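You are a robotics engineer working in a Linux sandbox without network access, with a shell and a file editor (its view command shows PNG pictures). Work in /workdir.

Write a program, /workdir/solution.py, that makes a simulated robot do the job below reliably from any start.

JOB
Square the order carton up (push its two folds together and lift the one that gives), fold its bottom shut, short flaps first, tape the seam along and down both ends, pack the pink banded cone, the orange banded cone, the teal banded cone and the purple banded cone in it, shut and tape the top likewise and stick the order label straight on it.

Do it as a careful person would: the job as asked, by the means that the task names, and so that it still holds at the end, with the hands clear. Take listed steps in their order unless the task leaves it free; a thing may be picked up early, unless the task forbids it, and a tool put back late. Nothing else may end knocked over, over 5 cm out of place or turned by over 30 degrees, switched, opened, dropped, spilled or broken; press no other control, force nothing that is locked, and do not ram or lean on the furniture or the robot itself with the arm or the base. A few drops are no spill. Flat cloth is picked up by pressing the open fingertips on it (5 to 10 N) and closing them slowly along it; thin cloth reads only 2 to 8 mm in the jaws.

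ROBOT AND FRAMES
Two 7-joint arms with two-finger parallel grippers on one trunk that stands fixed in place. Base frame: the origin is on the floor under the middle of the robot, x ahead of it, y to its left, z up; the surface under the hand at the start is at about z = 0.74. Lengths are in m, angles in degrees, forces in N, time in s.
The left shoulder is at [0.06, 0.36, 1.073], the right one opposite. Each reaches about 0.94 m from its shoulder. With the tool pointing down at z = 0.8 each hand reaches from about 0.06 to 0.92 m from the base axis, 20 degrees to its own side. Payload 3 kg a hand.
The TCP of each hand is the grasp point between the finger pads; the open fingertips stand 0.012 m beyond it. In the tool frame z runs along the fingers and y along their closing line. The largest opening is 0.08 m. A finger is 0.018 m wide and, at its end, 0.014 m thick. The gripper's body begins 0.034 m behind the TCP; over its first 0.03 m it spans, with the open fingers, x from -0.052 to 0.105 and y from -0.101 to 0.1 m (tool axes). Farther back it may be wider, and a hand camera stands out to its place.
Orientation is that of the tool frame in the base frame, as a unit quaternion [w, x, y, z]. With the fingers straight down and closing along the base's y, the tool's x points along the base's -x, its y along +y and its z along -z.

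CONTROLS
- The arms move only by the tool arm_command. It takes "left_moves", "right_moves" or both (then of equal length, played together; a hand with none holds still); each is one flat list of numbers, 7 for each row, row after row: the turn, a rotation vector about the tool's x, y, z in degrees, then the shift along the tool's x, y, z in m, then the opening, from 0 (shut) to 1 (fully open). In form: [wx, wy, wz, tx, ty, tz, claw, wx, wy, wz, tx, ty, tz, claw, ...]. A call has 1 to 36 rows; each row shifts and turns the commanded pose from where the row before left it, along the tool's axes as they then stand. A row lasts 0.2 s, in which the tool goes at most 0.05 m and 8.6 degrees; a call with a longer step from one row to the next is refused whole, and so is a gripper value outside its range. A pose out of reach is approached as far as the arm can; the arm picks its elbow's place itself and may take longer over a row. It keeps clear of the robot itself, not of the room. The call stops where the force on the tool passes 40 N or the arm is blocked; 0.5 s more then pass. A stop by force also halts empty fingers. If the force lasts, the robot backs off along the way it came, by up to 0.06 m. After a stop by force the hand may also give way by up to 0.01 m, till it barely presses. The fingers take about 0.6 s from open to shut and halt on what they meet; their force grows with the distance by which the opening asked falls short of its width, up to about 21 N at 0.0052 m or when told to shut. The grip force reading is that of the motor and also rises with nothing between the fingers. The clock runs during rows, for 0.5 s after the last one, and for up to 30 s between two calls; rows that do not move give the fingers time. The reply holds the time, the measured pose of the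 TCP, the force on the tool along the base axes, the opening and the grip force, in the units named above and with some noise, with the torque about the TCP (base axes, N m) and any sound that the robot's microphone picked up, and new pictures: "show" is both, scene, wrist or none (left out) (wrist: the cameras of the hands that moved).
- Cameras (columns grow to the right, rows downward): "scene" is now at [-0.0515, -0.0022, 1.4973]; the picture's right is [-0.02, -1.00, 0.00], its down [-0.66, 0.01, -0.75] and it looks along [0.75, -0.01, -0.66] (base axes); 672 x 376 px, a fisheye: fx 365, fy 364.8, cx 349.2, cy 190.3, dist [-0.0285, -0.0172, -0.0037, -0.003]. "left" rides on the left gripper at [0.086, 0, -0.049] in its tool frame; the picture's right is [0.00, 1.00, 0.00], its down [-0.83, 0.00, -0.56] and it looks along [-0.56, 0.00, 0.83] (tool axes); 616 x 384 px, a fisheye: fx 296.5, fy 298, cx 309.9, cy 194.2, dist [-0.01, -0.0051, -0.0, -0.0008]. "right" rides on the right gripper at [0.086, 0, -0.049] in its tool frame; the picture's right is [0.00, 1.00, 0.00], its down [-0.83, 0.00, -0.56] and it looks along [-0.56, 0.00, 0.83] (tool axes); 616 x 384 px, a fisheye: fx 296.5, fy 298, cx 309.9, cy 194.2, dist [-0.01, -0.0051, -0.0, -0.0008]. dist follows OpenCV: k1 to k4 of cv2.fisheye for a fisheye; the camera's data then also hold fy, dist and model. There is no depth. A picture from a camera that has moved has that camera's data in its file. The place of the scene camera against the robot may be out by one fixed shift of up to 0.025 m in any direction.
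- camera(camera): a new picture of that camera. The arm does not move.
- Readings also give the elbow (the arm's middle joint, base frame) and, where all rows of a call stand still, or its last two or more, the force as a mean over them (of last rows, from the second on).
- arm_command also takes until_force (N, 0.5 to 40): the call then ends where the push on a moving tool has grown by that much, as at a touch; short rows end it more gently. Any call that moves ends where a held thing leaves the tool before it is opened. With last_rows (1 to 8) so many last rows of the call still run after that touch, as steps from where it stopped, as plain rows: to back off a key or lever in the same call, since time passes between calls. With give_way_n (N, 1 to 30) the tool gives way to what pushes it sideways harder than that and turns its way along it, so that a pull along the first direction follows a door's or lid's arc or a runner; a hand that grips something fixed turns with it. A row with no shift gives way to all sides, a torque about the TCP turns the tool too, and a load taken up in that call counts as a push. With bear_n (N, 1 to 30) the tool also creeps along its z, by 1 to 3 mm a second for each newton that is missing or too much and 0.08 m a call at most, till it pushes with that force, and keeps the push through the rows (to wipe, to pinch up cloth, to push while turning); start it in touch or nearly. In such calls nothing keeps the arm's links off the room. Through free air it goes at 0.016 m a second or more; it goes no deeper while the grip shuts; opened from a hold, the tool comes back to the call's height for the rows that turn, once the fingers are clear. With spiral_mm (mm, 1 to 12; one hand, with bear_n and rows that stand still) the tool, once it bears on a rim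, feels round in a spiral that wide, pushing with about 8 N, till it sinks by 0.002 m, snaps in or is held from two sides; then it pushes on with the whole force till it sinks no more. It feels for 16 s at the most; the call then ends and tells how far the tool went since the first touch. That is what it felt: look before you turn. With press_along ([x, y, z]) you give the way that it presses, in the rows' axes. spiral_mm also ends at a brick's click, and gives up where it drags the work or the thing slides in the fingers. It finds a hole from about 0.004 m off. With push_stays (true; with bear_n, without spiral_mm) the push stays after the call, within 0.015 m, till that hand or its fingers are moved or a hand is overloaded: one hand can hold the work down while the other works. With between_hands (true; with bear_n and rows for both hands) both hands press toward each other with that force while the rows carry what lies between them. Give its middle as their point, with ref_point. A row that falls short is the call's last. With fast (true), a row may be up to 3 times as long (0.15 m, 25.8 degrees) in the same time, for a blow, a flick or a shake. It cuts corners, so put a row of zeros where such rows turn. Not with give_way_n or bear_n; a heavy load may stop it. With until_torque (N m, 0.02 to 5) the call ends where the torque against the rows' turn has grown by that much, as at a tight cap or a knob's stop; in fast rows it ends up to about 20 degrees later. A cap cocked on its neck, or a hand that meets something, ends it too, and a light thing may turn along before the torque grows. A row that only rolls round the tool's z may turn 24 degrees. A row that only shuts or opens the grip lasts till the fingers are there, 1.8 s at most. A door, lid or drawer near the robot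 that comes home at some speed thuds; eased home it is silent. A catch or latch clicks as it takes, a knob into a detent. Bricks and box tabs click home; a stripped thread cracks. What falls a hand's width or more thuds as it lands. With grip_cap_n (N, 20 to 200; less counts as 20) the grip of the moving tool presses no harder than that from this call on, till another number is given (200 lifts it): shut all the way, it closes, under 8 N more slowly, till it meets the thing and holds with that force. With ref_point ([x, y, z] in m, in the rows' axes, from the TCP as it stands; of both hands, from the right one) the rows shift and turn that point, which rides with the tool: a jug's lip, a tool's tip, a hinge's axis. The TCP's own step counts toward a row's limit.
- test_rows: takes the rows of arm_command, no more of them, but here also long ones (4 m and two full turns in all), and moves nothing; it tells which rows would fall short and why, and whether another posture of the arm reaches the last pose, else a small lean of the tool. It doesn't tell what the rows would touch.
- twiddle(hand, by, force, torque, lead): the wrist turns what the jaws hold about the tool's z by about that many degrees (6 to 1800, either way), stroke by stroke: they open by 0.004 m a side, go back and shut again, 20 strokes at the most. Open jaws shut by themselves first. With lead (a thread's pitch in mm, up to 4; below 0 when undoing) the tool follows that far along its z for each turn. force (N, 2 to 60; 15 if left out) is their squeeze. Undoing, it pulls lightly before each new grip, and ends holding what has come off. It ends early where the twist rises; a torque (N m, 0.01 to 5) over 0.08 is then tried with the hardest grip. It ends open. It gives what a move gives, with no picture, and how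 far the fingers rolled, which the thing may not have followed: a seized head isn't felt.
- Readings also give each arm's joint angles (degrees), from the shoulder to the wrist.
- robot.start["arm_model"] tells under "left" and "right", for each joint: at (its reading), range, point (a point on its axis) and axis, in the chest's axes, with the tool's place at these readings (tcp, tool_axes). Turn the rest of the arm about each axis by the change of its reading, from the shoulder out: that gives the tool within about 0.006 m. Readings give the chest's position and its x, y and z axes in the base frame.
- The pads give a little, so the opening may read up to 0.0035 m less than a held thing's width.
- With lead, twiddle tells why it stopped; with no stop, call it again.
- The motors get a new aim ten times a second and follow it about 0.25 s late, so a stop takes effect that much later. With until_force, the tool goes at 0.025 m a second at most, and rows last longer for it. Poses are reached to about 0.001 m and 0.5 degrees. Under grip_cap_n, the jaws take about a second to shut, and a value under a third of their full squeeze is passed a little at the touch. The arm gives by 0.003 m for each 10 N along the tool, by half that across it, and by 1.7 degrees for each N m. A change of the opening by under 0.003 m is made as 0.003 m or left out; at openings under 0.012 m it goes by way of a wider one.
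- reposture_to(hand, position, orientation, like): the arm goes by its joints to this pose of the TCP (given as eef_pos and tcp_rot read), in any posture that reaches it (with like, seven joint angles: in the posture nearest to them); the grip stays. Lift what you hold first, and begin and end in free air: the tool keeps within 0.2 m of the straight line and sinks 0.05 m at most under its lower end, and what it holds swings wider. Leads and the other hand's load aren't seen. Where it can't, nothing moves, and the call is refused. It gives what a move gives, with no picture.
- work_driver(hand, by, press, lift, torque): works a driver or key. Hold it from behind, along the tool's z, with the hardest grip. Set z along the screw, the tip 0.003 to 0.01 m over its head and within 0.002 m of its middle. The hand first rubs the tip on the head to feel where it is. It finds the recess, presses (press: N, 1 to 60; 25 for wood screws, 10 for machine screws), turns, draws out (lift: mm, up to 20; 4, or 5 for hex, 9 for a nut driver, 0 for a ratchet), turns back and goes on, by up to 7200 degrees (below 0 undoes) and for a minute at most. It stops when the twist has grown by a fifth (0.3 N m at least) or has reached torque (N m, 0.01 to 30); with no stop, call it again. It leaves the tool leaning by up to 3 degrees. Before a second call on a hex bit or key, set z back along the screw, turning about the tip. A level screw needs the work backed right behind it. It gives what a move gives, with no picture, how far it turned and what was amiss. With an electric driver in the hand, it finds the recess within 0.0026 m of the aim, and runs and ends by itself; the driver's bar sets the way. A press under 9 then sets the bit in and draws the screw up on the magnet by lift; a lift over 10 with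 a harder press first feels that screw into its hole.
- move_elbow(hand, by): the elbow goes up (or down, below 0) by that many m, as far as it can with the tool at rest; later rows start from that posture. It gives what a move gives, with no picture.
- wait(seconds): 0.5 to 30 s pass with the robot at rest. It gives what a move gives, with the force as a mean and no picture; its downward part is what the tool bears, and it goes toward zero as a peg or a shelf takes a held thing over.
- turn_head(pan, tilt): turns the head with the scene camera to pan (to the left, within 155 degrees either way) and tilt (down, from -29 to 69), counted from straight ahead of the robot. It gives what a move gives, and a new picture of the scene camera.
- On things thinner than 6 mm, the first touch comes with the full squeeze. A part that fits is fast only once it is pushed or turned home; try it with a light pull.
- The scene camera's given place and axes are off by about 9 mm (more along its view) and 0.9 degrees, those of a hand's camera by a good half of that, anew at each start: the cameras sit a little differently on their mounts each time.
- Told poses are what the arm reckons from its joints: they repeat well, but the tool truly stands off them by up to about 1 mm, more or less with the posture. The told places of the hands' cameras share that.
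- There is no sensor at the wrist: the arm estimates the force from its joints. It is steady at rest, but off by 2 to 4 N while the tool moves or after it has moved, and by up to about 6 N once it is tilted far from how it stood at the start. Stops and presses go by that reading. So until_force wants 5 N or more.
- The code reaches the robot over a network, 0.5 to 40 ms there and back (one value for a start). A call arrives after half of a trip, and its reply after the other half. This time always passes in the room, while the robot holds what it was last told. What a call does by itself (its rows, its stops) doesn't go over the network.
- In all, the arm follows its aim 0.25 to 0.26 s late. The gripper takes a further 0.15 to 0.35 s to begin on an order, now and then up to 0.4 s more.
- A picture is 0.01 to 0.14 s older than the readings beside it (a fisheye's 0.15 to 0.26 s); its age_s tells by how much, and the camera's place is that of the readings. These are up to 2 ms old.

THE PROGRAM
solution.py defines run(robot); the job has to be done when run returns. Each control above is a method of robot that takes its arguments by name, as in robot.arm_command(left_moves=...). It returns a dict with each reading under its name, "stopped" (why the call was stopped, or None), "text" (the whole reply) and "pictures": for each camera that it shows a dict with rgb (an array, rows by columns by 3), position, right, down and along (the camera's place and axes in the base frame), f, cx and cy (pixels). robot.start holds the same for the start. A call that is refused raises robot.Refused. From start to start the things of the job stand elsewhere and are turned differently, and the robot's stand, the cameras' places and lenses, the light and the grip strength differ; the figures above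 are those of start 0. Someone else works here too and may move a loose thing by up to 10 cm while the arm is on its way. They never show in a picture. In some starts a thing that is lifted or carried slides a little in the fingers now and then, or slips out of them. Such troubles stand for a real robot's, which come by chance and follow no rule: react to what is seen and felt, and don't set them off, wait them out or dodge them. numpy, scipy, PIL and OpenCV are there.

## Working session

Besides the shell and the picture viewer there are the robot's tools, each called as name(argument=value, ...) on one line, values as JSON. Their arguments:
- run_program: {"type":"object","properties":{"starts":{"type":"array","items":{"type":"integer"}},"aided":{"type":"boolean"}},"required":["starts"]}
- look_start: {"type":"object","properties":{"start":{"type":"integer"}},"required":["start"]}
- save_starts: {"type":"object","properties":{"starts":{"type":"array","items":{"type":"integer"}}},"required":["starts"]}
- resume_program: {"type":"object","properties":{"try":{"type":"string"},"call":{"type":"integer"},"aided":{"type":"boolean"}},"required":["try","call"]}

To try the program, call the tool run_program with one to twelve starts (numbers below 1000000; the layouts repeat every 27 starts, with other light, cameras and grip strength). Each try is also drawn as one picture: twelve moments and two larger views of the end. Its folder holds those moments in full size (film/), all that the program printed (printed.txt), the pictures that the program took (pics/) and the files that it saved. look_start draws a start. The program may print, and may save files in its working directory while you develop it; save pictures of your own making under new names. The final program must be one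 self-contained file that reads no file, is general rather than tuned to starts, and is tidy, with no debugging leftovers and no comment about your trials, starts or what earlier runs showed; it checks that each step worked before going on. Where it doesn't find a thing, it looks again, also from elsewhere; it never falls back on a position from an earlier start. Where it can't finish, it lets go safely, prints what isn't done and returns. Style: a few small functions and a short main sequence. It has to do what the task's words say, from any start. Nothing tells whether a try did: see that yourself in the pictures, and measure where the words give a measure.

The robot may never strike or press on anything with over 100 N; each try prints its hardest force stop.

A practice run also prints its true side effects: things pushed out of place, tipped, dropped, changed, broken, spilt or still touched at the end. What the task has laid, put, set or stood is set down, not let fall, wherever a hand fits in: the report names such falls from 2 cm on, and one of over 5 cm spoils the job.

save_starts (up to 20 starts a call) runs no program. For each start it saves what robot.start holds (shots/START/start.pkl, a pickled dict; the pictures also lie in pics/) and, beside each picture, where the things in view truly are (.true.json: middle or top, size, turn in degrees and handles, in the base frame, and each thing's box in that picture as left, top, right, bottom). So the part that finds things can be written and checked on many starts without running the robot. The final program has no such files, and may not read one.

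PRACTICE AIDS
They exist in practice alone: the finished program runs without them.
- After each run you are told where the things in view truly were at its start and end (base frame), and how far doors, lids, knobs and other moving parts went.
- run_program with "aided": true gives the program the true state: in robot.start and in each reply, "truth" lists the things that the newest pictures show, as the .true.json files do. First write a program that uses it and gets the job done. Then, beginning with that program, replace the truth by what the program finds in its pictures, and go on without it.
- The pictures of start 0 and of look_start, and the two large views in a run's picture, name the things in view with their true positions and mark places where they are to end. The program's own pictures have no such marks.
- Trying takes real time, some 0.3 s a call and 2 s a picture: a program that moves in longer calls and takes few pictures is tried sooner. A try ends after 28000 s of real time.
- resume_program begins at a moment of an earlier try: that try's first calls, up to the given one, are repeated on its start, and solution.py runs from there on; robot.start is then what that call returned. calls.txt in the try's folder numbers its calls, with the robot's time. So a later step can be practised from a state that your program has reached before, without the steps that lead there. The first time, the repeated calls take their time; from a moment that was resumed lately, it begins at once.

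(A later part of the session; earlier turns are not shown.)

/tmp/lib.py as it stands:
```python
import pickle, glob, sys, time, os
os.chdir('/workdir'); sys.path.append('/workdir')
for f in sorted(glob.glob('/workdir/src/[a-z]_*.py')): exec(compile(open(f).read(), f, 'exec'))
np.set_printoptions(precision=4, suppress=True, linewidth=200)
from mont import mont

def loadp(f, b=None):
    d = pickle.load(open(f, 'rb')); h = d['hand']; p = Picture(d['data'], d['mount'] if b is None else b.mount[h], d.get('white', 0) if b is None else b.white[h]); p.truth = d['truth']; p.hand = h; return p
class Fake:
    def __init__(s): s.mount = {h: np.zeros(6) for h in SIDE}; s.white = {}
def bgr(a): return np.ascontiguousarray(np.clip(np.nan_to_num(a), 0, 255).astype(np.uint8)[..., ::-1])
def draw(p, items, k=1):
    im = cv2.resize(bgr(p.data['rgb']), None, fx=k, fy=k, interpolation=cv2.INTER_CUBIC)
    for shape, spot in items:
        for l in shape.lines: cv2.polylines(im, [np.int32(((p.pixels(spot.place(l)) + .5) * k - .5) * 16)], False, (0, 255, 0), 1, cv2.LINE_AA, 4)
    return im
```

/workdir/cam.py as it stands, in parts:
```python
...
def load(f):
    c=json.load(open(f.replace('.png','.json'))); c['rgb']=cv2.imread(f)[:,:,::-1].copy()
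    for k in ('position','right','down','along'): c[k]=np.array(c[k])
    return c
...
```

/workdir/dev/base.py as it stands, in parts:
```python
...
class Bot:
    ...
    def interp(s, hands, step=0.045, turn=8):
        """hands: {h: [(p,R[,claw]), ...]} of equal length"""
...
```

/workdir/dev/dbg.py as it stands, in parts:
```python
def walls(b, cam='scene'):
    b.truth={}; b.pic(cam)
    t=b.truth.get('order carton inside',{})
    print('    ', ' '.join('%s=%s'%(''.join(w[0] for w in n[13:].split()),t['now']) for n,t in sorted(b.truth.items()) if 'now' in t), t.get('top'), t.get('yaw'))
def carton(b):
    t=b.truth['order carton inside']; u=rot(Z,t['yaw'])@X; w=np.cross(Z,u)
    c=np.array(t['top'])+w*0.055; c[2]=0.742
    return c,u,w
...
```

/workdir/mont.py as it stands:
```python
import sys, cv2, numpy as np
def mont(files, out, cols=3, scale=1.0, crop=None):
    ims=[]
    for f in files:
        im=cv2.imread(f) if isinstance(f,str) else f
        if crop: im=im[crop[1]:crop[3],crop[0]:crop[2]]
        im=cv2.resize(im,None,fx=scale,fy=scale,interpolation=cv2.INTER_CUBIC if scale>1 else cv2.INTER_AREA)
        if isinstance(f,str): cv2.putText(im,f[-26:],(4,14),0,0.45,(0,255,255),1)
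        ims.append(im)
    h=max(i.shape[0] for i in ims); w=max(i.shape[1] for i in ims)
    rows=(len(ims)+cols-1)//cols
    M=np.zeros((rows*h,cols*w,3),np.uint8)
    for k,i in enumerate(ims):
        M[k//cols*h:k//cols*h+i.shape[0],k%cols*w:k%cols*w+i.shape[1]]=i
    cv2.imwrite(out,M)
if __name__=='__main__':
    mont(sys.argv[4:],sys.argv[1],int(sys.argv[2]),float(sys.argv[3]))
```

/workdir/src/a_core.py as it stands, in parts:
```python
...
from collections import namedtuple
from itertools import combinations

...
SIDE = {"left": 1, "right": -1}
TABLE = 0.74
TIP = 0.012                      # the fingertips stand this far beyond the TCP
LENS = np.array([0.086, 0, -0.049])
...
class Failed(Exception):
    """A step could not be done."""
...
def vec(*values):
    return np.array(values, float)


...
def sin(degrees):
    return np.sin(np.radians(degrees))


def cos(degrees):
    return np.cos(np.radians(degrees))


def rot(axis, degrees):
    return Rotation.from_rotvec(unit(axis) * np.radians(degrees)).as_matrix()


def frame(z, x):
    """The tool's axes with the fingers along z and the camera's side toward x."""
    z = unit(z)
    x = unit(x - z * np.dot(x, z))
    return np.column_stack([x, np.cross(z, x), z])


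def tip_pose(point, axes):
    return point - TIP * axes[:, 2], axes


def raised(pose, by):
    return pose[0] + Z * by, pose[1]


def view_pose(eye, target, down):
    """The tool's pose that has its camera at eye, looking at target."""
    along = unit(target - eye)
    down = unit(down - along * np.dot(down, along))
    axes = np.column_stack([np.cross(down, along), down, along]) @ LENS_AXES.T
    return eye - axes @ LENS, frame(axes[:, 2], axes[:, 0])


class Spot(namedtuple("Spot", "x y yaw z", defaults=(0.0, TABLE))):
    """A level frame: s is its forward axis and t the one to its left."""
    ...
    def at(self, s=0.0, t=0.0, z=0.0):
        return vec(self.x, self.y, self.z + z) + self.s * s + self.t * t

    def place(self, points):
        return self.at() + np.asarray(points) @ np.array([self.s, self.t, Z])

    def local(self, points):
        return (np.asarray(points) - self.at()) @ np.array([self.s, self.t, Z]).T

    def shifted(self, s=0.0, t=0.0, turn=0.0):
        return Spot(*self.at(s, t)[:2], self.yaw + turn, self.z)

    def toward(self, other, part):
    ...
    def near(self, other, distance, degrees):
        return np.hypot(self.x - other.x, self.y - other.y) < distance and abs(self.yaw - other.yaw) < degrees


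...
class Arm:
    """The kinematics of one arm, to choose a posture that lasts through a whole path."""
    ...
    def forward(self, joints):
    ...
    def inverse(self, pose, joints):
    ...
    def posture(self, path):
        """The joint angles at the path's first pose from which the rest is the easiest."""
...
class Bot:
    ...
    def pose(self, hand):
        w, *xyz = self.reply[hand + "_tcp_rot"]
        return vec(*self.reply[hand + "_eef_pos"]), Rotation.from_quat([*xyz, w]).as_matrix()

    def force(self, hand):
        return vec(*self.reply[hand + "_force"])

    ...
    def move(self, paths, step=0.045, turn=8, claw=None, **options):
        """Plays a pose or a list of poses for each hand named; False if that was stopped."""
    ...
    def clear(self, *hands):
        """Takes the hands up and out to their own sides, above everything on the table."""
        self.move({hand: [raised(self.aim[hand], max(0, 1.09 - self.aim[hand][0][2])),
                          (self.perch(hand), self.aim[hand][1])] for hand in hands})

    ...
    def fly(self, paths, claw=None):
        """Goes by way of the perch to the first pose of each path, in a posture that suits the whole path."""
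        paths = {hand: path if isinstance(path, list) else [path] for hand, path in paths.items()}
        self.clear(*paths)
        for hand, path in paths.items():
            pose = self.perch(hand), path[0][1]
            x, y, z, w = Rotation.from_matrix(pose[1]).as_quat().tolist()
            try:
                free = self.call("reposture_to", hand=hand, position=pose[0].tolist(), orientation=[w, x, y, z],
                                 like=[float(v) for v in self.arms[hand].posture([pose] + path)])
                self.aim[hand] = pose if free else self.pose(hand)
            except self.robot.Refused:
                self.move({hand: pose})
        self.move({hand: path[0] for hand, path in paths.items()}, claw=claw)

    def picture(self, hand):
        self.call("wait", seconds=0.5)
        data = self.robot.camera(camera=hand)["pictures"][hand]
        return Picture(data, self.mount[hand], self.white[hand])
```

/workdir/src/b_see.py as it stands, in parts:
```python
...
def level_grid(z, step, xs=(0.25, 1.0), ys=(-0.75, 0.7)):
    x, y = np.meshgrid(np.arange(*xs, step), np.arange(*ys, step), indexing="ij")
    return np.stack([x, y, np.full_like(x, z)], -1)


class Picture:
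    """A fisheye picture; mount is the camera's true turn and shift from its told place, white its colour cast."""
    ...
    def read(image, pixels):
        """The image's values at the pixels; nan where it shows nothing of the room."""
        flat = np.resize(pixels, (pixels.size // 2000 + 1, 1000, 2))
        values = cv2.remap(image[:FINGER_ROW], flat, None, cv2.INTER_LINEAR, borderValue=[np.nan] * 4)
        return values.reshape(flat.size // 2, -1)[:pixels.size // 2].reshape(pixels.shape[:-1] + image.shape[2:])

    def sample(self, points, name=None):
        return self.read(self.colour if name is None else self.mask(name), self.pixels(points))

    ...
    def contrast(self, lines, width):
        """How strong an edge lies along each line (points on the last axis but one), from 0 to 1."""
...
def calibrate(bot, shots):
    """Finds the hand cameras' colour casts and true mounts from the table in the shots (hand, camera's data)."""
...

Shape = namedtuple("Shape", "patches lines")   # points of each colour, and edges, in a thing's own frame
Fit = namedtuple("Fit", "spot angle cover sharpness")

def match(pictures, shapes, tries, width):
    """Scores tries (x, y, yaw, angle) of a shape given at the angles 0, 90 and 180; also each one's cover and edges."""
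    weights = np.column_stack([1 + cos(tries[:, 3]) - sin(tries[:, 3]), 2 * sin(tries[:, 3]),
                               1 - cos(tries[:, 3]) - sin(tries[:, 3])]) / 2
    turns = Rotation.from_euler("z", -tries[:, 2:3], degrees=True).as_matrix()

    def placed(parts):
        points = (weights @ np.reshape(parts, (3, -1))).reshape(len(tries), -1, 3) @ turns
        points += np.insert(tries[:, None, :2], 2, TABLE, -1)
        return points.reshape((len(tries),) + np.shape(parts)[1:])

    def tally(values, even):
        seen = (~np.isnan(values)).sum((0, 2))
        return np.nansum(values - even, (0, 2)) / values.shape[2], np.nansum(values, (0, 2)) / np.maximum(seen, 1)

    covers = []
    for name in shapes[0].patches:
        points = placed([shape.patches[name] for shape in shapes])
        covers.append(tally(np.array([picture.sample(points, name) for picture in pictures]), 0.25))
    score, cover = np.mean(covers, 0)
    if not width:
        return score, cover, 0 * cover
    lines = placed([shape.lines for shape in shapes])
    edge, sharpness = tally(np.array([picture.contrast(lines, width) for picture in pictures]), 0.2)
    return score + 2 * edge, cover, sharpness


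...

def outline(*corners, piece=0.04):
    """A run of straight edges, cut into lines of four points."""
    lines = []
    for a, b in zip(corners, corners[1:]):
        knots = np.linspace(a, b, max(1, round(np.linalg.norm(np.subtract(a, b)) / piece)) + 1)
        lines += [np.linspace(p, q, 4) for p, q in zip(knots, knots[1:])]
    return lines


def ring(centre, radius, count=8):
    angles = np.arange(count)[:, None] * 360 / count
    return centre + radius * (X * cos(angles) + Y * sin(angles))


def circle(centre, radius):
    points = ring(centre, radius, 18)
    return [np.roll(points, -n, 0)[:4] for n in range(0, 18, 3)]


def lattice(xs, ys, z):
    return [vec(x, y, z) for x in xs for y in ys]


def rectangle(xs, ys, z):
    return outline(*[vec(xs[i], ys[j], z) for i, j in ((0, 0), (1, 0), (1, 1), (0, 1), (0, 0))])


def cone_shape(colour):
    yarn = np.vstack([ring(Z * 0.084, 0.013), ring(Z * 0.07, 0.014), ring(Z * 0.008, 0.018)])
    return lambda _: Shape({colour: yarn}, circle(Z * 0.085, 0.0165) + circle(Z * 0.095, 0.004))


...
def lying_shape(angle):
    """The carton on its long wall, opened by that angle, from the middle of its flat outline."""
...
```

```bash
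cd /workdir; python3 - <<'EOF'
s=open('src/a_core.py').read()
s=s.replace('''    def shifted(self, s=0.0, t=0.0, turn=0.0):
        return Spot(*self.at(s, t)[:2], self.yaw + turn, self.z)
''','''    def pose(self, pose):
        return self.place(pose[0]), rot(Z, self.yaw) @ pose[1]

    def paths(self, paths):
        return {hand: [self.pose(pose) for pose in path] for hand, path in paths.items()}

    def shifted(self, s=0.0, t=0.0, turn=0.0, z=0.0):
        return Spot(*self.at(s, t)[:2], self.yaw + turn, self.z + z)
''')
s=s.replace('''def view_pose(''','''def pair(*poses):
    """A path of the left hand about a thing's middle, with the right hand opposite."""
    half = rot(Z, 180)
    return {"left": list(poses), "right": [(half @ point, half @ axes) for point, axes in poses]}


def joined(*parts):
    return {hand: [pose for part in parts for pose in part.get(hand, [])] for hand in SIDE
            if any(hand in part for part in parts)}


def view_pose(''')
s=s.replace("max(0, 1.09 - self.aim[hand][0][2])","max(0, CRUISE - self.aim[hand][0][2])")
s=s.replace("TIP = 0.012 ","CRUISE = 1.13                    # a hand at this height clears everything on the table\nTIP = 0.012 ")
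s=s.replace('''        self.move({hand: path[0] for hand, path in paths.items()}, claw=claw)
''','''        return self.move({hand: [raised(path[0], max(0, CRUISE - path[0][0][2])), path[0]]
                          for hand, path in paths.items()}, claw=claw, until_force=None)

    def press(self, ways, force, stiffness, reach):
        """Moves the hands along their ways till they push with that force; False if nothing resists within reach."""
        free, gone = {hand: self.force(hand) for hand in ways}, 0
        while gone < reach:
            felt = np.mean([(free[hand] - self.force(hand)) @ way for hand, way in ways.items()])
            if felt > 0.85 * force:
                return True
            step = max((force - felt) / stiffness, 0.0005)
            self.shift({hand: way * step for hand, way in ways.items()}, step=0.004)
            gone += step
        return False
''').replace(", until_force=None","")
open('src/a_core.py','w').write(s)

s=open('src/b_see.py').read()
i=s.index('def match('); j=s.index('def outline(')
s=s[:i]+'''def anneal(score, low, high, count):
    """The best (x, y, yaw, angle) between low and high by score(tries, size), where size shrinks from 1."""
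    random = np.random.default_rng(1)
    tries = random.uniform(low, high, (count, 4))
    for size in 0.72 ** np.arange(13):
        best = tries[np.argsort(-score(tries, size))[:int(4 + 50 * size)]]
        steps = random.normal(size=(360, 4)) * [0.012, 0.012, 8, 12] * size
        tries = np.vstack([best, np.clip(np.resize(best, steps.shape) + steps, low, high)])
    return best[0]


def spread_out(points, tries):
    """Points of a thing's own frame at each of the tries."""
    turns = Rotation.from_euler("z", -tries[:, 2:3], degrees=True).as_matrix()
    return (points @ turns + np.insert(tries[:, None, :2], 2, TABLE, -1)).astype(np.float32)


def match(pictures, shapes, tries, width):
    """Score, colour cover and edge sharpness of tries of a shape that is given at the angles 0, 90 and 180."""
    along, across = cos(tries[:, 3]), sin(tries[:, 3])
    weights = np.column_stack([1 + along - across, 2 * across, 1 - along - across]) / 2

    def placed(parts):
        points = (weights @ np.reshape(parts, (3, -1))).reshape(len(tries), -1, 3)
        return spread_out(points, tries).reshape((len(tries),) + np.shape(parts)[1:])

    def tally(values, even):
        seen = (~np.isnan(values)).sum((0, 2))
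        return np.nansum(values - even, (0, 2)) / values.shape[2], np.nansum(values, (0, 2)) / np.maximum(seen, 1)

    patches = {name: placed([shape.patches[name] for shape in shapes]) for name in shapes[0].patches}
    score, cover = np.mean([tally(np.array([picture.sample(points, name) for picture in pictures]), 0.25)
                            for name, points in patches.items()], 0)
    if not width:
        return score, cover, 0 * cover
    lines = placed([shape.lines for shape in shapes])
    edge, sharpness = tally(np.array([picture.contrast(lines, width) for picture in pictures]), 0.2)
    return score + 2 * edge, cover, sharpness


def locate(pictures, shape, guess, spread, angles=(0, 0)):
    """Where shape(angle) best fits the pictures, within spread (x, y, yaw) of the guess."""
    shapes = [shape(angle) for angle in (0, 90, 180)]
    low, high = vec(*vec(*guess[:3]) - spread, angles[0]), vec(*vec(*guess[:3]) + spread, angles[1])

    def score(tries, size):
        return match(pictures, shapes, tries, 0 if size == 1 else 4 if size > 0.3 else 2 if size > 0.1 else 1)[0]

    best = anneal(score, low, high, int(np.clip(np.prod((high - low) / [0.02, 0.02, 20, 30] + 1), 1500, 9000)))
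    _, cover, sharpness = match(pictures, shapes, best[None], 1)
    return Fit(Spot(*best[:3]), best[3], cover[0], sharpness[0])


'''+s[j:]
s+='''

def corners(angle, height, out=0.0):
    """The corners of the standing carton whose walls meet at that angle."""
    across = X * cos(angle) + Y * sin(angle)
    return [X * (0.107 + out) * s + across * (0.077 + out) * t + Z * height for s, t in ((1, 1), (-1, 1), (-1, -1), (1, -1))]


def standing_shape(height):
    """The carton on end with its flaps straight or shut, as high as that."""
    def shape(angle):
        top, foot = corners(angle, height, 0.001), corners(angle, 0, 0.001)
        card = [corner + Z * z for corner in corners(angle, 0, -0.008) for z in (0.015, height / 2, height - 0.015)]
        posts = [line for a, b in zip(top, foot) for line in outline(a, b, piece=0.06)]
        return Shape({"card": card}, outline(*top, top[0]) + outline(*foot, foot[0], piece=0.07) + posts)
    return shape


def splayed_shape(angle):
    """The upright carton with its long flaps leaning out by that angle."""
    card, lines = corners(90, 0.015, -0.008) + corners(90, UPRIGHT - 0.01, -0.008), []
    for side in (1, -1):
        hinge, flap = vec(0, 0.077 * side, UPRIGHT), 0.075 * (Y * side * sin(angle) + Z * cos(angle))
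        card += [hinge + flap * 0.85 + X * s for s in (-0.09, 0, 0.09)]
        rim = [hinge + X * 0.104, hinge + X * 0.104 + flap, hinge - X * 0.104 + flap, hinge - X * 0.104]
        lines += outline(*rim, rim[0])
    foot = corners(90, 0, 0.001)
    posts = [line for corner in foot for line in outline(corner, corner + Z * UPRIGHT, piece=0.06)]
    return Shape({"card": card}, lines + outline(*foot, foot[0], piece=0.07) + posts)
'''
s=s.replace('Shape = namedtuple(','FLAP = 0.075\nUPRIGHT, INVERTED = 0.123, 0.197               # height of the upper flaps\' hinges, either way up\nShape = namedtuple(',1)
open('src/b_see.py','w').write(s)
EOF
cat > src/c_room.py <<'EOF'


# ---------------------------------------------------------------- the room

CONES = ("pink", "orange", "teal", "purple")
SEARCH = {"edge": (table_shape, (0.42, 0, 0), (0.18, 0, 0)), "leaflet": (leaflet_shape, (0.85, 0.1, 0), (0.22, 0.3, 25)),
          "gun": (gun_shape, (0.72, 0.3, 0), (0.25, 0.3, 40)), "label": (label_shape, (0.68, -0.1, 0), (0.27, 0.4, 45)),
          "carton": (lambda _: lying_shape(2), (0.6, 0.1, 0), (0.25, 0.3, 45)),
          **{colour: (cone_shape(colour), (0.6, -0.1, 0), (0.35, 0.65, 0)) for colour in CONES}}
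BLOCKS = {"edge": [(-1, 0, -2, 2, -0.04, 0)], "leaflet": [(0, 0.3, -0.21, 0.21, 0.268, 0.51)],
          "gun": [(-0.295, -0.15, 0.01, 0.06, 0.046, 0), (-0.16, -0.05, 0.004, 0.114, 0.058, 0),
                  (-0.06, 0.012, -0.012, 0.04, 0.058, 0)],
          "label": [(-0.034, 0.086, -0.059, 0.059, 0.076, 0), (-0.057, 0, -0.038, 0.038, 0.076, 0)],
          **{colour: [(-0.021, 0.021, -0.021, 0.021, 0.095, 0)] for colour in CONES}}
HAND = np.vstack([lattice((-0.01, 0.01), (-0.056, 0.056), TIP), lattice((-0.024, 0.024), np.linspace(-0.1, 0.1, 7), -0.034),
                  lattice([-0.052], (-0.035, 0, 0.035), -0.045), lattice([0.086], (-0.025, 0.025), -0.049),
                  lattice([0.105], (-0.025, 0.025), -0.067), ring(-0.13 * Z, 0.05, 6), ring(-0.22 * Z, 0.06, 6)])


def clear_fit(fit):
    return fit.cover > 0.5 and fit.sharpness > 0.3


def swept(paths, body=HAND):
    return np.vstack([point + body @ axes.T for path in paths.values() for point, axes in path])


class Room:
    """Where each thing was last seen, and the search for places with room to work."""

    def __init__(self, bot):
        self.bot, self.spots = bot, {}

    def survey(self, shift):
        """Pictures of the whole table, from three sides with each hand, as (hand, camera's data)."""
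        views, shots = {}, []
        for hand, side in SIDE.items():
            eyes = [((0.43, 0.25, 1.27), (0.64, 0.22), X), ((0.55, 0.42, 1.2), (0.58, 0.15), -Y * side),
                    ((0.5, 0.12, 1.16), (0.62, 0.32), X * 0.6 + Y * side * 0.8)]
            views[hand] = [view_pose((vec(*eye) + shift) * [1, side, 1], (vec(*target, TABLE) + shift) * [1, side, 1], down)
                           for eye, target, down in (eyes if side > 0 else [eyes[0], eyes[2], eyes[1]])]
        self.bot.fly(views, claw=1)
        for poses in zip(*views.values()):
            self.bot.move(dict(zip(views, poses)))
            shots += [(hand, self.bot.picture(hand).data) for hand in SIDE]
        return shots

    def find_all(self):
        for shift in (vec(0, 0, 0), vec(0.08, 0.1, 0), vec(-0.04, 0.05, 0.03)):
            shots = self.survey(shift)
            if not self.spots:
                calibrate(self.bot, shots)
            pictures = [Picture(data, self.bot.mount[hand], self.bot.white[hand]) for hand, data in shots]
            fits = {name: locate(pictures, *search) for name, search in SEARCH.items() if name not in self.spots}
            self.spots.update({name: fit.spot for name, fit in fits.items() if clear_fit(fit)})
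            if len(self.spots) == len(SEARCH):
                return pictures
        raise Failed("not found: " + ", ".join(set(SEARCH) - set(self.spots)))

    def look(self, name, shape, angles=(90, 90), hands=SIDE, reach=0.13):
        """Finds a thing anew about where it should be, from other sides too if it isn't plain to see."""
        guess, pictures = self.spots[name], []
        for back, aside in ((0.08, 0.22), (0.0, 0.3), (0.18, 0.16)):
            self.bot.fly({hand: view_pose(vec(guess.x - back, guess.y + aside * SIDE[hand], 1.25),
                                          vec(guess.x + 0.06, guess.y, 0.85), X) for hand in hands})
            pictures += [self.bot.picture(hand) for hand in hands]
            fit = locate(pictures, shape, guess, (reach, reach, 40), angles)
            if clear_fit(fit):
                self.spots[name], self.pictures = fit.spot, pictures
                return fit
        raise Failed("the " + name + " is not to be seen as it should be")

    def approach(self, name, hand, hover, shape=None):
        """Takes the hand to hover(spot) over a thing and follows it till it is seen to stay there."""
        shape = shape or SEARCH[name][0]
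        for _ in range(5):
            spot = self.spots[name]
            self.bot.move({hand: hover(spot)})
            fit = locate([self.bot.picture(hand)], shape, spot, (0.12, 0.12, 0 if name in CONES else 30))
            if not clear_fit(fit):
                self.look(name, shape, hands=[hand], reach=0.25)
                self.bot.fly({hand: hover(self.spots[name])})
                continue
            self.spots[name] = fit.spot
            if fit.spot.near(spot, 0.008, 4):
                return fit.spot
        raise Failed("the " + name + " doesn't stay in sight")

    def gaps(self, points, without=()):
        """For each block that stands on the table, how near the points (last axis but one) come to it."""
        gaps = []
        for name, blocks in BLOCKS.items():
            if name in self.spots and name not in without:
                s, t, z = np.moveaxis(self.spots[name].local(points).astype(np.float32), -1, 0)
                for s0, s1, t0, t1, top, slope in blocks:
                    sides = s0 + slope * np.maximum(z, 0) - s, s - s1, t0 - t, t - t1, z - top
                    gaps.append(reduce(np.maximum, sides).min(-1))
        return np.array(gaps)

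    def crowding(self, tries, paths, body):
        """How tight it is for the hands' paths and the body's points at each try: about 1 where something touches."""
        cost = np.exp(np.minimum(-self.gaps(spread_out(body, tries), CONES) / 0.009, 5)).sum(0)
        for hand, path in paths.items():
            wrists = spread_out(np.array([point - 0.21 * axes[:, 2] for point, axes in path]), tries)
            reach = np.linalg.norm(wrists - self.bot.arms[hand].points[1], axis=-1)
            cost += np.exp(np.minimum(np.maximum(0.29 - reach, reach - 0.8).max(1) / 0.02, 5))
        return cost

    def plan(self, paths, body, wish, turn=25):
        """The spot near the wished one that has room for the paths and the body, and how tight it is there."""
        body = np.unique(np.round(np.vstack([body, swept(paths)]) / [0.008, 0.008, 0.004]), axis=0) * [0.008, 0.008, 0.004]

        def score(tries, _):
            return -self.crowding(tries, paths, body) - np.linalg.norm((tries[:, :3] - wish[:3]) / [0.5, 0.5, 150], axis=1)

        best = anneal(score, vec(0.38, -0.3, wish[2] - turn, 0), vec(0.75, 0.35, wish[2] + turn, 0), 2500)
        return Spot(*best[:3]), self.crowding(best[None], paths, body)[0]
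EOF
sed -i 's/^from itertools import combinations/from functools import reduce\nfrom itertools import combinations/' src/a_core.py
cat > src/d_paths.py <<'EOF'


# ---------------------------------------------------------------- paths, each in the frame of the thing it works on

def slanted(way, degrees, x):
    """The tool's axes with the fingers along a level way, dipped by that much."""
    return frame(way * cos(degrees) - Z * sin(degrees), x)


def footprint(points):
    """Points all round a carton with these corners, below the table's top so that its edge counts too."""
    return np.vstack(outline(*points, points[0], piece=0.09)) * [1, 1, 0] - 0.05 * Z


def fold_pose(angle, gap):
    """Fingertips against the fold that is raised by that angle: the left one, or the right when turned about."""
    wall = max(0, 0.0415 - 0.057 * cos(angle) / sin(angle))
    height = 0.002 + 0.15 * (sin(angle) - sin(2)) - 0.004 * max(0, angle - 50) / 30
    return tip_pose(vec(0, 0.193 + gap - 0.15 * (1 - cos(angle)) + wall, height), frame(-Z, Y))


def pinch_pose(angle, back=0.0, up=0.0):
    """The right hand at the upper bottom flap of the lying carton."""
    axes = slanted(X, 35, -Y)
    return vec(-0.117, 0.12 - 0.15 * cos(angle), 0.012 + 0.15 * sin(angle) + up) - back * axes[:, 2], axes


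def stand_path(angle):
    point, axes = pinch_pose(angle)
    pivot = vec(0.135, point[1], 0)
    return [(pivot + rot(Y, turn) @ (point - pivot) - X * 0.2 * turn / 90 + Z * min(0.015, turn / 1000),
             rot(Y, turn * 55 / 90) @ axes) for turn in np.linspace(7.5, 90, 12)]


def diagonal(angle):
    """Half the standing carton's diagonal between its first folds, and its turn from the long walls."""
    corner = corners(angle, 0)[0]
    return np.linalg.norm(corner), np.degrees(np.arctan2(corner[1], corner[0]))


def corner_pose(angle, gap=0.0):
    """Fingertips astride a fold of the standing carton, whose diagonal lies along t."""
    return vec(0, diagonal(angle)[0] + TIP - 0.004 * cos(angle / 2) / sin(angle / 2) + gap, 0.165), slanted(-Y, 12, Z)


def clasp_pose(height, gap, roll=0.0):
    """Fingertips on a long wall, with the carton rolled about t."""
    dip = np.interp(abs(roll), (0, 40, 140, 180), (18, 0, 0, -18))
    return tip_pose(vec(0, 0.079 + 0.009 * abs(sin(dip)) + gap, height), rot(Y, roll) @ slanted(-Y, dip, Z))


def flap_pose(hinge, out, angle, radius, axes, face, gap=0.0, finger=0):
    """Fingertips on the outer (face 1) or inner (-1) side of a flap that is folded inward by that angle."""
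    along, normal = Z * cos(angle) - out * sin(angle), (out * cos(angle) + Z * sin(angle)) * face
    gap += 0.002 + 0.009 * abs(normal @ axes[:, 0]) + 0.007 * abs(normal @ axes[:, 1])
    if face > 0:
        lean = np.degrees(np.arcsin(-axes[:, 2] @ out))
        gap += (FLAP - radius) * np.tan(np.radians(max(0, -angle - lean)))
    return tip_pose(hinge + radius * along + gap * normal + finger * 0.047 * axes[:, 1] * np.sign(axes[:, 1] @ out), axes)


def short_pose(top, angle, face, gap=0.0):
    axes = rot(Y, 5) @ frame(-Z, Y * cos(20) + X * sin(20))
    radius = np.interp(angle, (0, 90, 170), (0.058, 0.04, 0.033))
    return flap_pose(vec(0.107, 0, top - 0.004), X, angle, radius, axes, face, gap, finger=1)


def long_pose(top, angle, face, gap=0.0):
    axes = slanted(-Y, 27 if face > 0 else 75, Y)
    return flap_pose(vec(0, 0.077, top), Y, angle, np.interp(angle, (0, 90), (0.058, 0.038)), axes, face, gap)


def pin_pose(top, s, t, heading, lean, up):
    """Fingertips on the shut flaps, pointing toward the heading."""
    way = rot(Z, heading) @ X
    return tip_pose(vec(s, t, top + 0.002 + 0.009 * sin(lean) + up), slanted(way, 90 - lean, -way))


ROLLER = vec(0.182, 0.033, 0)    # the tape gun's roller in the frame of the hand that holds it
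GUN = np.vstack([ring(ROLLER + Z * z, 0.012, 4) for z in (-0.03, 0.03)] + [ring(vec(0.077, -0.026, z), 0.056) for z in (-0.03, 0.03)]
                + [lattice((-0.11, -0.06), (-0.012, 0.012), 0)])


def roller_pose(top, s, z, lean, t=0.0):
    """The left hand with the gun's roller at s along the seam and z over it, the handle leaning forward."""
    axes = rot(Y, lean) @ frame(-Y, -Z)
    return vec(s, t, top + z) - axes @ ROLLER, axes


def label_pose(point, dip):
    return point, slanted(X, dip, -Y)


def lay_path():
    """The label's near end, as the label is rolled down beside the seam."""
    steps = [(0.057 - 0.106 * cos(slope), 0.106 * sin(slope), dip) for slope, dip in ((44, 35), (36, 35), (28, 38), (20, 42))]
    return [label_pose(vec(s, -0.037, UPRIGHT + 0.002 + z), dip) for s, z, dip in steps + [(-0.043, 0.03, 48)]]


BOX = footprint(corners(90, 0))
FLAT = np.vstack([np.vstack(rectangle((-0.135, 0.135), (-0.183, 0.183), 0)), lattice((-0.07, 0.07), (-0.18, 0.18), -0.05)])
OPEN_NEEDS = joined(pair(fold_pose(2, 0.012)), {"right": [pinch_pose(35, 0.06)] + stand_path(35)[::4]}), FLAT
SQUARE_NEEDS = pair(corner_pose(38, 0.04)), footprint(corners(38, 0)) @ rot(Z, 74).T
FLIP_NEEDS = pair(clasp_pose(0.098, 0.025, -180), clasp_pose(0.098, 0, -180)), BOX


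def seal_needs(top):
    first = 0 if top == INVERTED else -55
    gun = {"left": [roller_pose(top, *place) for place in ((-0.135, -0.055, -3), (-0.1, 0.01, 12), (0.135, -0.055, 55))]}
    flaps = pair(short_pose(top, first / 2, 1, 0.012), long_pose(top, first, 1, 0.015), clasp_pose(0.11, 0.015))
    return joined(gun, flaps), np.vstack([BOX, swept(gun, GUN)])
EOF
cat > /tmp/p1.py <<'EOF'
exec(open('/tmp/lib.py').read())
ST=pickle.load(open('shots/0/start.pkl','rb')); B=pickle.load(open('/tmp/mounts.pkl','rb'))
if not os.path.exists('/tmp/rooms.pkl'):
    R={}
    for d in sorted(B):
        b=Fake(); b.__dict__=B[d]; P=[loadp(f,b) for f in sorted(glob.glob(d+'/p0*.pkl'))]
        R[d[14:]]={n:tuple(locate(P,*s).spot) for n,s in SEARCH.items()}
    pickle.dump(R,open('/tmp/rooms.pkl','wb'))
R=pickle.load(open('/tmp/rooms.pkl','rb'))
b=Fake(); b.arms={h:Arm(ST,h) for h in SIDE}
def ik(paths):
    o=''
    for h,path in paths.items():
        q=vec(*b.arms[h].posture(path)); E=0; m=99
        for p in path:
            q,e=b.arms[h].inverse(p,q); E=max(E,e); m=min(m,(q-b.arms[h].limits[:,0]).min(),(b.arms[h].limits[:,1]-q).min())
        o+=' %s e%.0f m%.0f'%(h[0],E*1000,m)
    return o
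fmt=lambda s:'%.0f,%.0f,%.0f'%(s[0]*1000,s[1]*1000,s[2])
if __name__=='__main__':
  for n,S in R.items():
    room=Room(b); room.spots={k:Spot(*v) for k,v in S.items()}; print(n,*[k+' '+fmt(room.spots[k]) for k in ('edge','leaflet','gun','label','carton')])
    def do(name,needs,wish,turn=25):
        t=time.time(); s,c=room.plan(*needs,wish,turn); g=room.gaps(s.place(np.vstack([needs[1],swept(needs[0])])),CONES)
        print('    %-6s'%name,fmt(s),'cost %.2f'%c,np.round(g*1000).astype(int),'%.0fs'%(time.time()-t)); return s
    o=do('open',OPEN_NEEDS,room.spots['carton'],60); w=do('sealB',seal_needs(INVERTED),(.56,.06,12),12); do('square',SQUARE_NEEDS,(w.x,w.y,-10),20)
    f=do('flip',FLIP_NEEDS,w,20); do('sealT',seal_needs(UPRIGHT),(f.x,f.y,12),12)
EOF
python3 /tmp/p1.py
```

```text
10 edge 345,0,0 leaflet 771,215,4 gun 722,395,7 label 565,-107,4 carton 523,135,11
    open   568,-53,-3 cost 0.04 [ 78  64 126 120 113  35  56] 0s
    sealB  551,48,24 cost 1.23 [ 76  26  79  86 141   2  20] 0s
    square 510,97,-13 cost 0.04 [100 175  77  65  65  40  32] 0s
    flip   568,-107,4 cost 0.11 [110 116 143 137 133  18  39] 0s
    sealT  518,28,24 cost 1.76 [44 22 79 82 82  2  2] 0s
12 edge 293,0,0 leaflet 705,251,-12 gun 628,340,3 label 607,-152,8 carton 520,102,-4
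    open   390,10,-1 cost 0.24 [ 24 115  33  48  82  38  20] 0s
    sealB  421,-124,0 cost 0.45 [ 22  50 126 120 116  33  17] 0s
    square 423,-125,-9 cost 0.02 [ 67 160 106  94  94  80  57] 0s
    flip   419,-127,0 cost 0.18 [ 20 122 118 112 109  35  19] 0s
    sealT  426,-62,3 cost 1.47 [ 23  28  79  67 108  12  11] 0s
13 edge 295,0,0 leaflet 754,85,-6 gun 684,442,1 label 619,-61,-10 carton 591,219,-10
    open   419,124,-7 cost 0.12 [ 31 199  31  41  89  52  29] 0s
    sealB  616,238,17 cost 0.35 [181  25  53  37  25  30  54] 0s
    square 616,222,-10 cost 0.04 [189  92  95  52  36  44  47] 0s
    flip   478,192,7 cost 0.04 [ 67 165  41  47  67  40  41] 0s
    sealT  517,319,0 cost 0.30 [96 36 32 20 33 63 51] 0s
2 edge 346,0,0 leaflet 843,90,-9 gun 752,372,-2 label 659,-126,-6 carton 589,160,9
    open   460,139,1 cost 0.20 [ 40 224  17  35  95  38  37] 0s
    sealB  560,124,0 cost 0.23 [107  57  60  48  89  39  38] 0s
    square 560,124,-10 cost 0.00 [151 226  77  65  65  73  52] 0s
    flip   545,129,-2 cost 0.06 [ 90 185  47  41  80  30  42] 0s
    sealT  544,140,0 cost 0.39 [91 36 31 24 76 53 34] 0s
23 edge 296,0,0 leaflet 754,87,2 gun 719,384,0 label 620,-104,-21 carton 467,125,6
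    open   412,143,-2 cost 0.19 [ 40 193  17  40 107  59  36] 0s
    sealB  427,-118,0 cost 0.42 [ 25  95 175 169 180  31  17] 0s
    square 429,-119,-9 cost 0.02 [ 70 261 106  94 123  88  65] 0s
    flip   424,-112,0 cost 0.16 [ 21 227 159 153 183  29  22] 0s
    sealT  414,-102,0 cost 1.38 [ 12  70 141 145 193  12  10] 0s
25 edge 395,0,0 leaflet 873,217,12 gun 743,358,-0 label 728,-171,4 carton 726,130,7
    open   604,72,-41 cost 0.09 [39 65 70 51 34 39 37] 0s
    sealB  572,60,12 cost 0.22 [ 56  90  67  63 116  46  44] 0s
    square 572,60,-10 cost 0.00 [114 210  77  65  65  73  73] 0s
    flip   565,66,11 cost 0.04 [ 51 224  50  60 106  40  38] 0s
    sealT  558,64,12 cost 0.25 [44 63 48 51 77 50 37] 0s
26 edge 294,0,0 leaflet 741,239,10 gun 652,450,8 label 644,-52,-3 carton 486,95,-28
    open   454,96,-22 cost 0.13 [28 97 52 46 54 37 25] 0s
    sealB  453,-101,6 cost 0.22 [ 44 105 194 188 183  40  25] 0s
    square 453,-101,-10 cost 0.01 [ 96 237 108 102  94  79  69] 0s
    flip   448,-104,5 cost 0.04 [ 40 236 186 180 176  45  30] 0s
    sealT  426,-91,0 cost 0.72 [ 25  93 146 140 156  28  15] 0s
6 edge 394,0,0 leaflet 880,21,1 gun 736,340,0 label 744,-155,4 carton 535,119,21
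    open   507,26,0 cost 0.06 [ 40 238  31  47  72  60  39] 0s
    sealB  571,60,12 cost 0.23 [ 56  85  60  57 102  35  42] 0s
    square 571,60,-10 cost 0.00 [114 240  77  65  65  88  73] 0s
    flip   568,69,13 cost 0.03 [ 53 190  48  59  81  34  42] 0s
    sealT  560,56,15 cost 0.24 [43 64 38 55 77 38 38] 0s
```

```bash
cd /workdir; cat > /tmp/p2.py <<'EOF'
exec(open('/tmp/lib.py').read())
FINGER_ROW=376
R=pickle.load(open('/tmp/rooms.pkl','rb')); T0=pickle.load(open('truth0.pkl','rb'))
for k in range(27):
    if str(k) in R: continue
    st=pickle.load(open('shots/%d/start.pkl'%k,'rb')); P=[]; T=T0[k] if isinstance(T0[k],dict) else {t['name']:t for t in T0[k]}
    for c,d in st['pictures'].items():
        w=np.nanmedian(Picture(d,np.zeros(6),0).sample(level_grid(TABLE,.01,(.5,.8),(-.7,.5))),(0,1))-WOOD; P.append(Picture(d,np.zeros(6),np.nan_to_num(w)))
    S={n:locate(P,*SEARCH[n]) for n in ('edge','leaflet','gun')}
    print(k,*['%s %.0f,%.0f,%.0f c%.1f'%(n,f.spot.x*1000,f.spot.y*1000,f.spot.yaw,f.cover) for n,f in S.items()])
    S={n:tuple(f.spot) for n,f in S.items()}
    l=T['order label']; S['label']=(*l['centre'][:2],l['yaw']+90,TABLE); i=T['order carton inside']; S['carton']=tuple(Spot(*i['top'][:2],i['yaw']+90).shifted(.055,-.075))
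    for n in CONES: S[n]=(*T[n+' banded cone']['centre'][:2],0,TABLE)
    R[str(k)]=S
pickle.dump(R,open('/tmp/rooms27.pkl','wb'))
EOF
python3 /tmp/p2.py 2>&1 | grep -v Warn
cat > /tmp/map.py <<'EOF'
def room_map(S,name,extra=()):
    im=np.full((230,300,3),255,np.uint8); px=lambda p:np.int32(np.c_[(0.6-p[:,1])*300,(0.97-p[:,0])*300])
    for n,bl in BLOCKS.items():
        for s0,s1,t0,t1,top,sl in bl: cv2.fillPoly(im,[px(Spot(*S[n]).place([[s0,t0,0],[s1,t0,0],[s1,t1,0],[s0,t1,0]]))],{'edge':(220,220,220),'gun':(0,0,220),'label':(60,60,60),'leaflet':(150,200,200)}.get(n,(255,150,255)))
    for spot,(a,b),c in [(Spot(*S['carton']),(.135,.183),(180,220,255))]+list(extra): cv2.polylines(im,[px(spot.place([[a,b,0],[-a,b,0],[-a,-b,0],[a,-b,0]]))],True,c,1,cv2.LINE_AA)
    cv2.circle(im,tuple(px(np.array([[.55,0]]))[0].tolist()),2,(0,0,0),-1); cv2.putText(im,name,(3,15),0,.5,(0,0,0)); return cv2.copyMakeBorder(im,1,1,1,1,0)
EOF
python3 -c "
exec(open('/tmp/lib.py').read()); exec(open('/tmp/map.py').read())
R=pickle.load(open('/tmp/rooms27.pkl','rb')); mont([room_map(R[str(k)],str(k)) for k in range(27)],'v/a.png',6,.9)"
```

```text
0 edge 598,0,0 c0.6 leaflet 867,154,-15 c0.9 gun 687,380,0 c0.8
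1 edge 410,0,0 c0.7 leaflet 844,184,3 c0.8 gun 666,382,2 c0.7
3 edge 441,0,0 c0.9 leaflet 929,73,15 c0.6 gun 853,371,1 c0.8
4 edge 396,0,0 c0.8 leaflet 873,-129,10 c0.6 gun 774,223,1 c0.8
5 edge 403,0,0 c0.9 leaflet 914,82,-3 c0.8 gun 740,339,1 c0.8
7 edge 486,0,0 c0.8 leaflet 959,-98,8 c0.7 gun 857,231,2 c0.7
8 edge 444,0,0 c0.9 leaflet 907,141,-15 c0.7 gun 808,341,1 c0.9
9 edge 446,0,0 c0.8 leaflet 943,-77,-3 c0.7 gun 812,287,7 c0.8
11 edge 401,0,0 c0.8 leaflet 891,-96,4 c0.7 gun 754,230,-1 c0.7
14 edge 538,0,0 c0.7 leaflet 965,158,-11 c0.6 gun 793,358,-7 c0.7
15 edge 396,0,0 c0.8 leaflet 875,155,1 c0.6 gun 742,304,4 c0.7
16 edge 445,0,0 c0.8 leaflet 915,98,-0 c0.6 gun 799,341,0 c0.7
17 edge 393,0,0 c0.7 leaflet 836,176,-7 c0.7 gun 759,393,3 c0.7
18 edge 587,0,0 c0.8 leaflet 740,239,-3 c0.8 gun 617,424,1 c0.7
19 edge 499,0,0 c0.9 leaflet 965,10,6 c0.5 gun 867,351,8 c0.7
20 edge 524,0,0 c0.6 leaflet 867,53,-11 c0.8 gun 758,391,3 c0.9
21 edge 454,0,0 c0.7 leaflet 849,43,0 c0.8 gun 755,402,4 c0.9
22 edge 398,0,0 c0.9 leaflet 864,19,5 c0.8 gun 778,267,-3 c0.8
24 edge 446,0,0 c0.8 leaflet 848,157,0 c0.8 gun 810,359,1 c0.9
```

View /workdir/v/a.png

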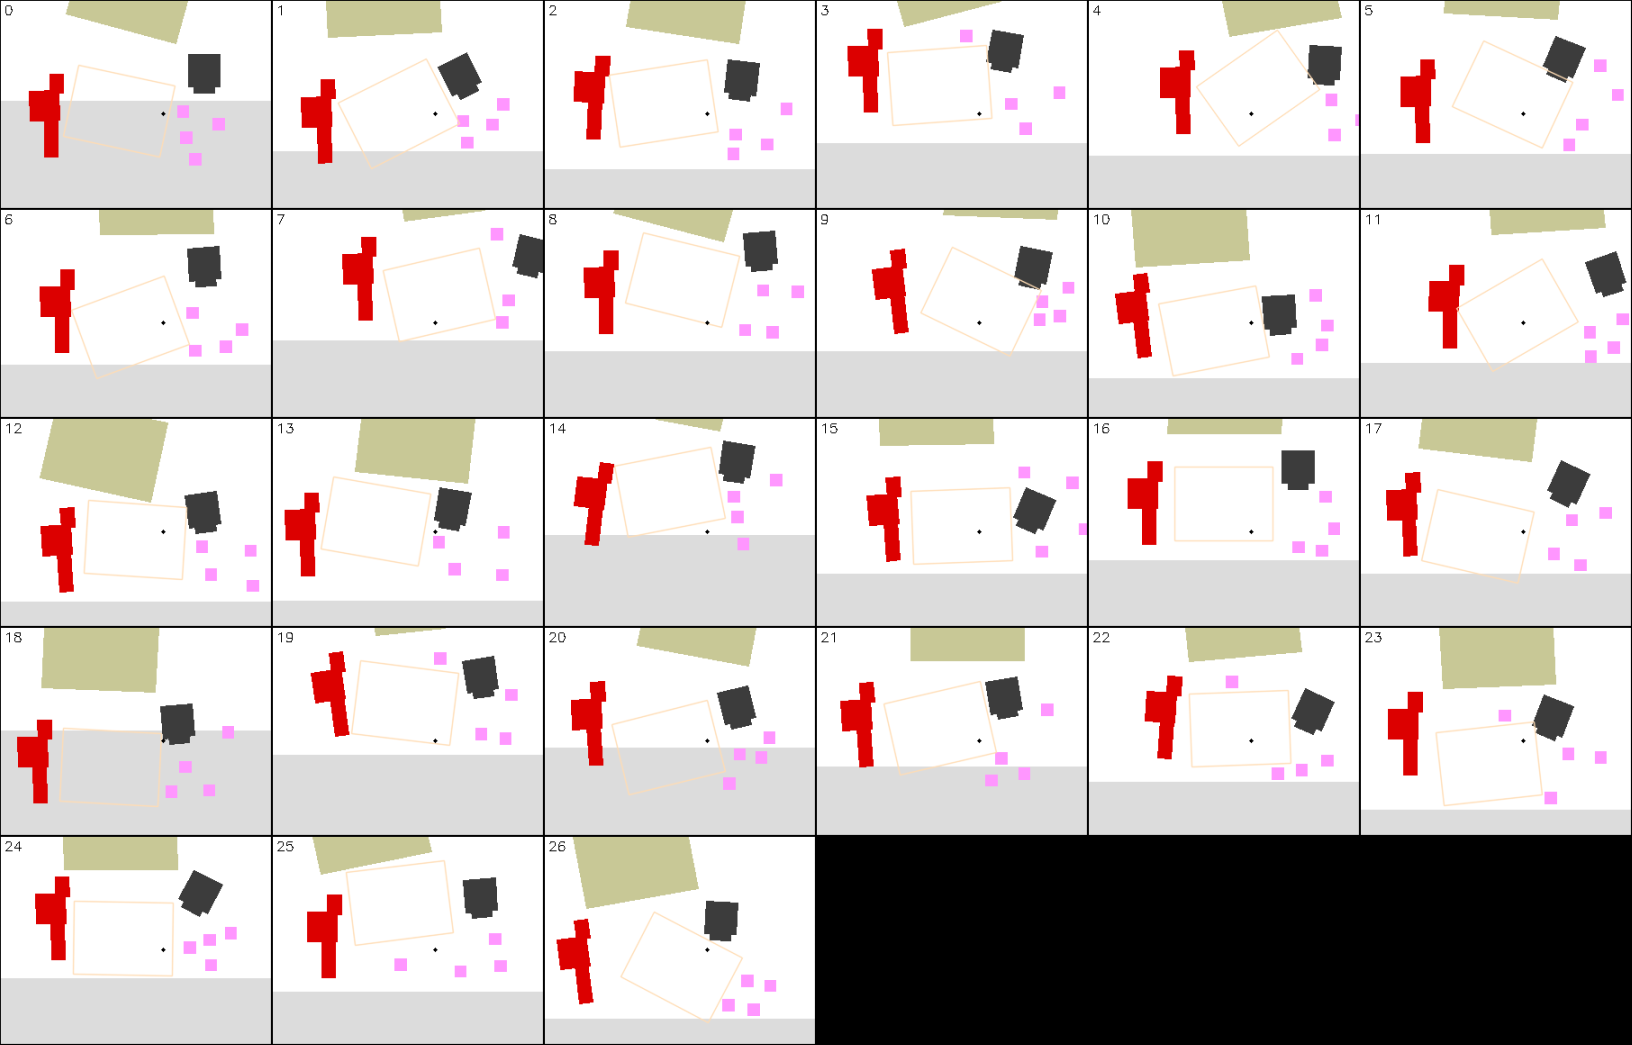

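```bash
cd /workdir; python3 - <<'EOF'
import pickle
R=pickle.load(open('/tmp/rooms27.pkl','rb'))
for k,x in {0:.395,14:.495,18:.295,20:.395,21:.395,1:.395,24:.395,7:.495}.items(): R[str(k)]['edge']=(x,0,0,.74)
pickle.dump(R,open('/tmp/rooms.pkl','wb'))
EOF
cat > /tmp/p3.py <<'EOF'
__name__='x'; exec(open('/tmp/p1.py').read())
def tp(top): return {'left':[roller_pose(top,*p) for p in ((-.135,.03,-3),(-.115,-.055,-3),(-.115,-.01,8),(-.1,.01,12),(0,.01,25),(.105,.01,42),(.115,-.05,55),(.115,-.05,36))]}
def ik2(paths):
    o=[]
    for h,path in paths.items():
        q=vec(*b.arms[h].posture(path)); E=0; m=99
        for p in path:
            q,e=b.arms[h].inverse(p,q); E=max(E,e); mm=np.minimum(q-b.arms[h].limits[:,0],b.arms[h].limits[:,1]-q)
            if mm.min()<m: m=mm.min(); j=mm.argmin()+1
        o.append('%3.0f/%2.0f(%d)'%(E*1000,m,j))
    return ' '.join(o)
for psi in (0,15,30):
  for x in (.42,.46,.5):
    print(psi,x,*[' | y%.1f '%y+ik2(Spot(x,y,psi).paths(tp(INVERTED)))+ik2(Spot(x,y,psi).paths(tp(UPRIGHT))) for y in (-.1,0,.1,.2)])
for psi in (0,15):
  for x in (.57,.6,.63):
    print(psi,x,*[' | y%.1f '%y+ik2(Spot(x,y,psi).paths(tp(INVERTED)))+ik2(Spot(x,y,psi).paths(tp(UPRIGHT))) for y in (-.1,0,.1,.2)])
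EOF
python3 /tmp/p3.py
```

```text
0 0.42  | y-0.1   0/14(4)  0/12(4)  | y0.0  10/ 0(4) 34/ 0(4)  | y0.1 356/ 0(2)481/ 0(2)  | y0.2 145/ 0(4)336/ 0(2)
0 0.46  | y-0.1   0/17(4)  0/16(4)  | y0.0   0/ 4(4)  0/ 2(4)  | y0.1  76/ 0(4)111/ 0(4)  | y0.2  66/ 0(4) 95/ 0(4)
0 0.5  | y-0.1   0/22(4)  0/20(4)  | y0.0   0/ 9(4)  0/ 7(4)  | y0.1   0/ 0(4) 18/ 0(4)  | y0.2   2/ 0(4) 20/ 0(4)
15 0.42  | y-0.1  48/ 0(5) 58/ 0(5)  | y0.0   0/ 2(5)  8/ 0(5)  | y0.1 152/ 0(4)164/ 0(4)  | y0.2 178/ 0(5)178/ 0(4)
15 0.46  | y-0.1   9/ 0(5) 22/ 0(5)  | y0.0   0/ 7(4)  0/ 6(5)  | y0.1  75/ 0(4) 94/ 0(4)  | y0.2 346/ 0(2)234/ 0(5)
15 0.5  | y-0.1   0/ 5(5)  0/ 2(5)  | y0.0   0/12(4)  0/11(4)  | y0.1   5/ 0(4) 28/ 0(4)  | y0.2 106/ 0(4)159/ 0(4)
30 0.42  | y-0.1  97/ 0(5)195/ 0(5)  | y0.0  84/ 0(5)160/ 0(5)  | y0.1  88/ 0(5)112/ 0(4)  | y0.2 154/ 0(4)180/ 0(4)
30 0.46  | y-0.1 164/ 0(5)162/ 0(5)  | y0.0 113/ 0(5)121/ 0(5)  | y0.1  36/ 0(5) 53/ 0(5)  | y0.2 189/ 0(4)237/ 0(4)
30 0.5  | y-0.1 130/ 0(5)131/ 0(5)  | y0.0  76/ 0(5) 85/ 0(5)  | y0.1   0/ 0(5) 14/ 0(5)  | y0.2  89/ 0(4)103/ 0(4)
0 0.57  | y-0.1   0/21(2)  8/13(2)  | y0.0   0/19(4)  0/17(4)  | y0.1   1/12(4)  0/10(4)  | y0.2   1/12(4)  0/10(4)
0 0.6  | y-0.1  26/29(2) 34/24(2)  | y0.0   0/21(2)  8/13(2)  | y0.1   1/17(4)  1/15(4)  | y0.2   1/17(4)  1/15(4)
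0 0.63  | y-0.1  66/18(4) 76/17(2)  | y0.0  27/28(4) 34/24(2)  | y0.1  71/18(2)109/ 0(4)  | y0.2  23/15(4)103/ 0(4)
15 0.57  | y-0.1   0/13(5)  0/11(5)  | y0.0   0/20(4)  0/19(4)  | y0.1   0/10(4)  0/ 8(4)  | y0.2   0/ 4(4)  0/ 2(4)
15 0.6  | y-0.1   0/17(5)  0/14(5)  | y0.0   0/24(4)  0/23(4)  | y0.1   0/15(4)  0/12(4)  | y0.2   0/ 9(4)  0/ 7(4)
15 0.63  | y-0.1   0/20(5)  0/17(5)  | y0.0   0/29(4)  0/27(4)  | y0.1   0/19(4)  0/17(4)  | y0.2   0/14(4)  0/12(4)
```

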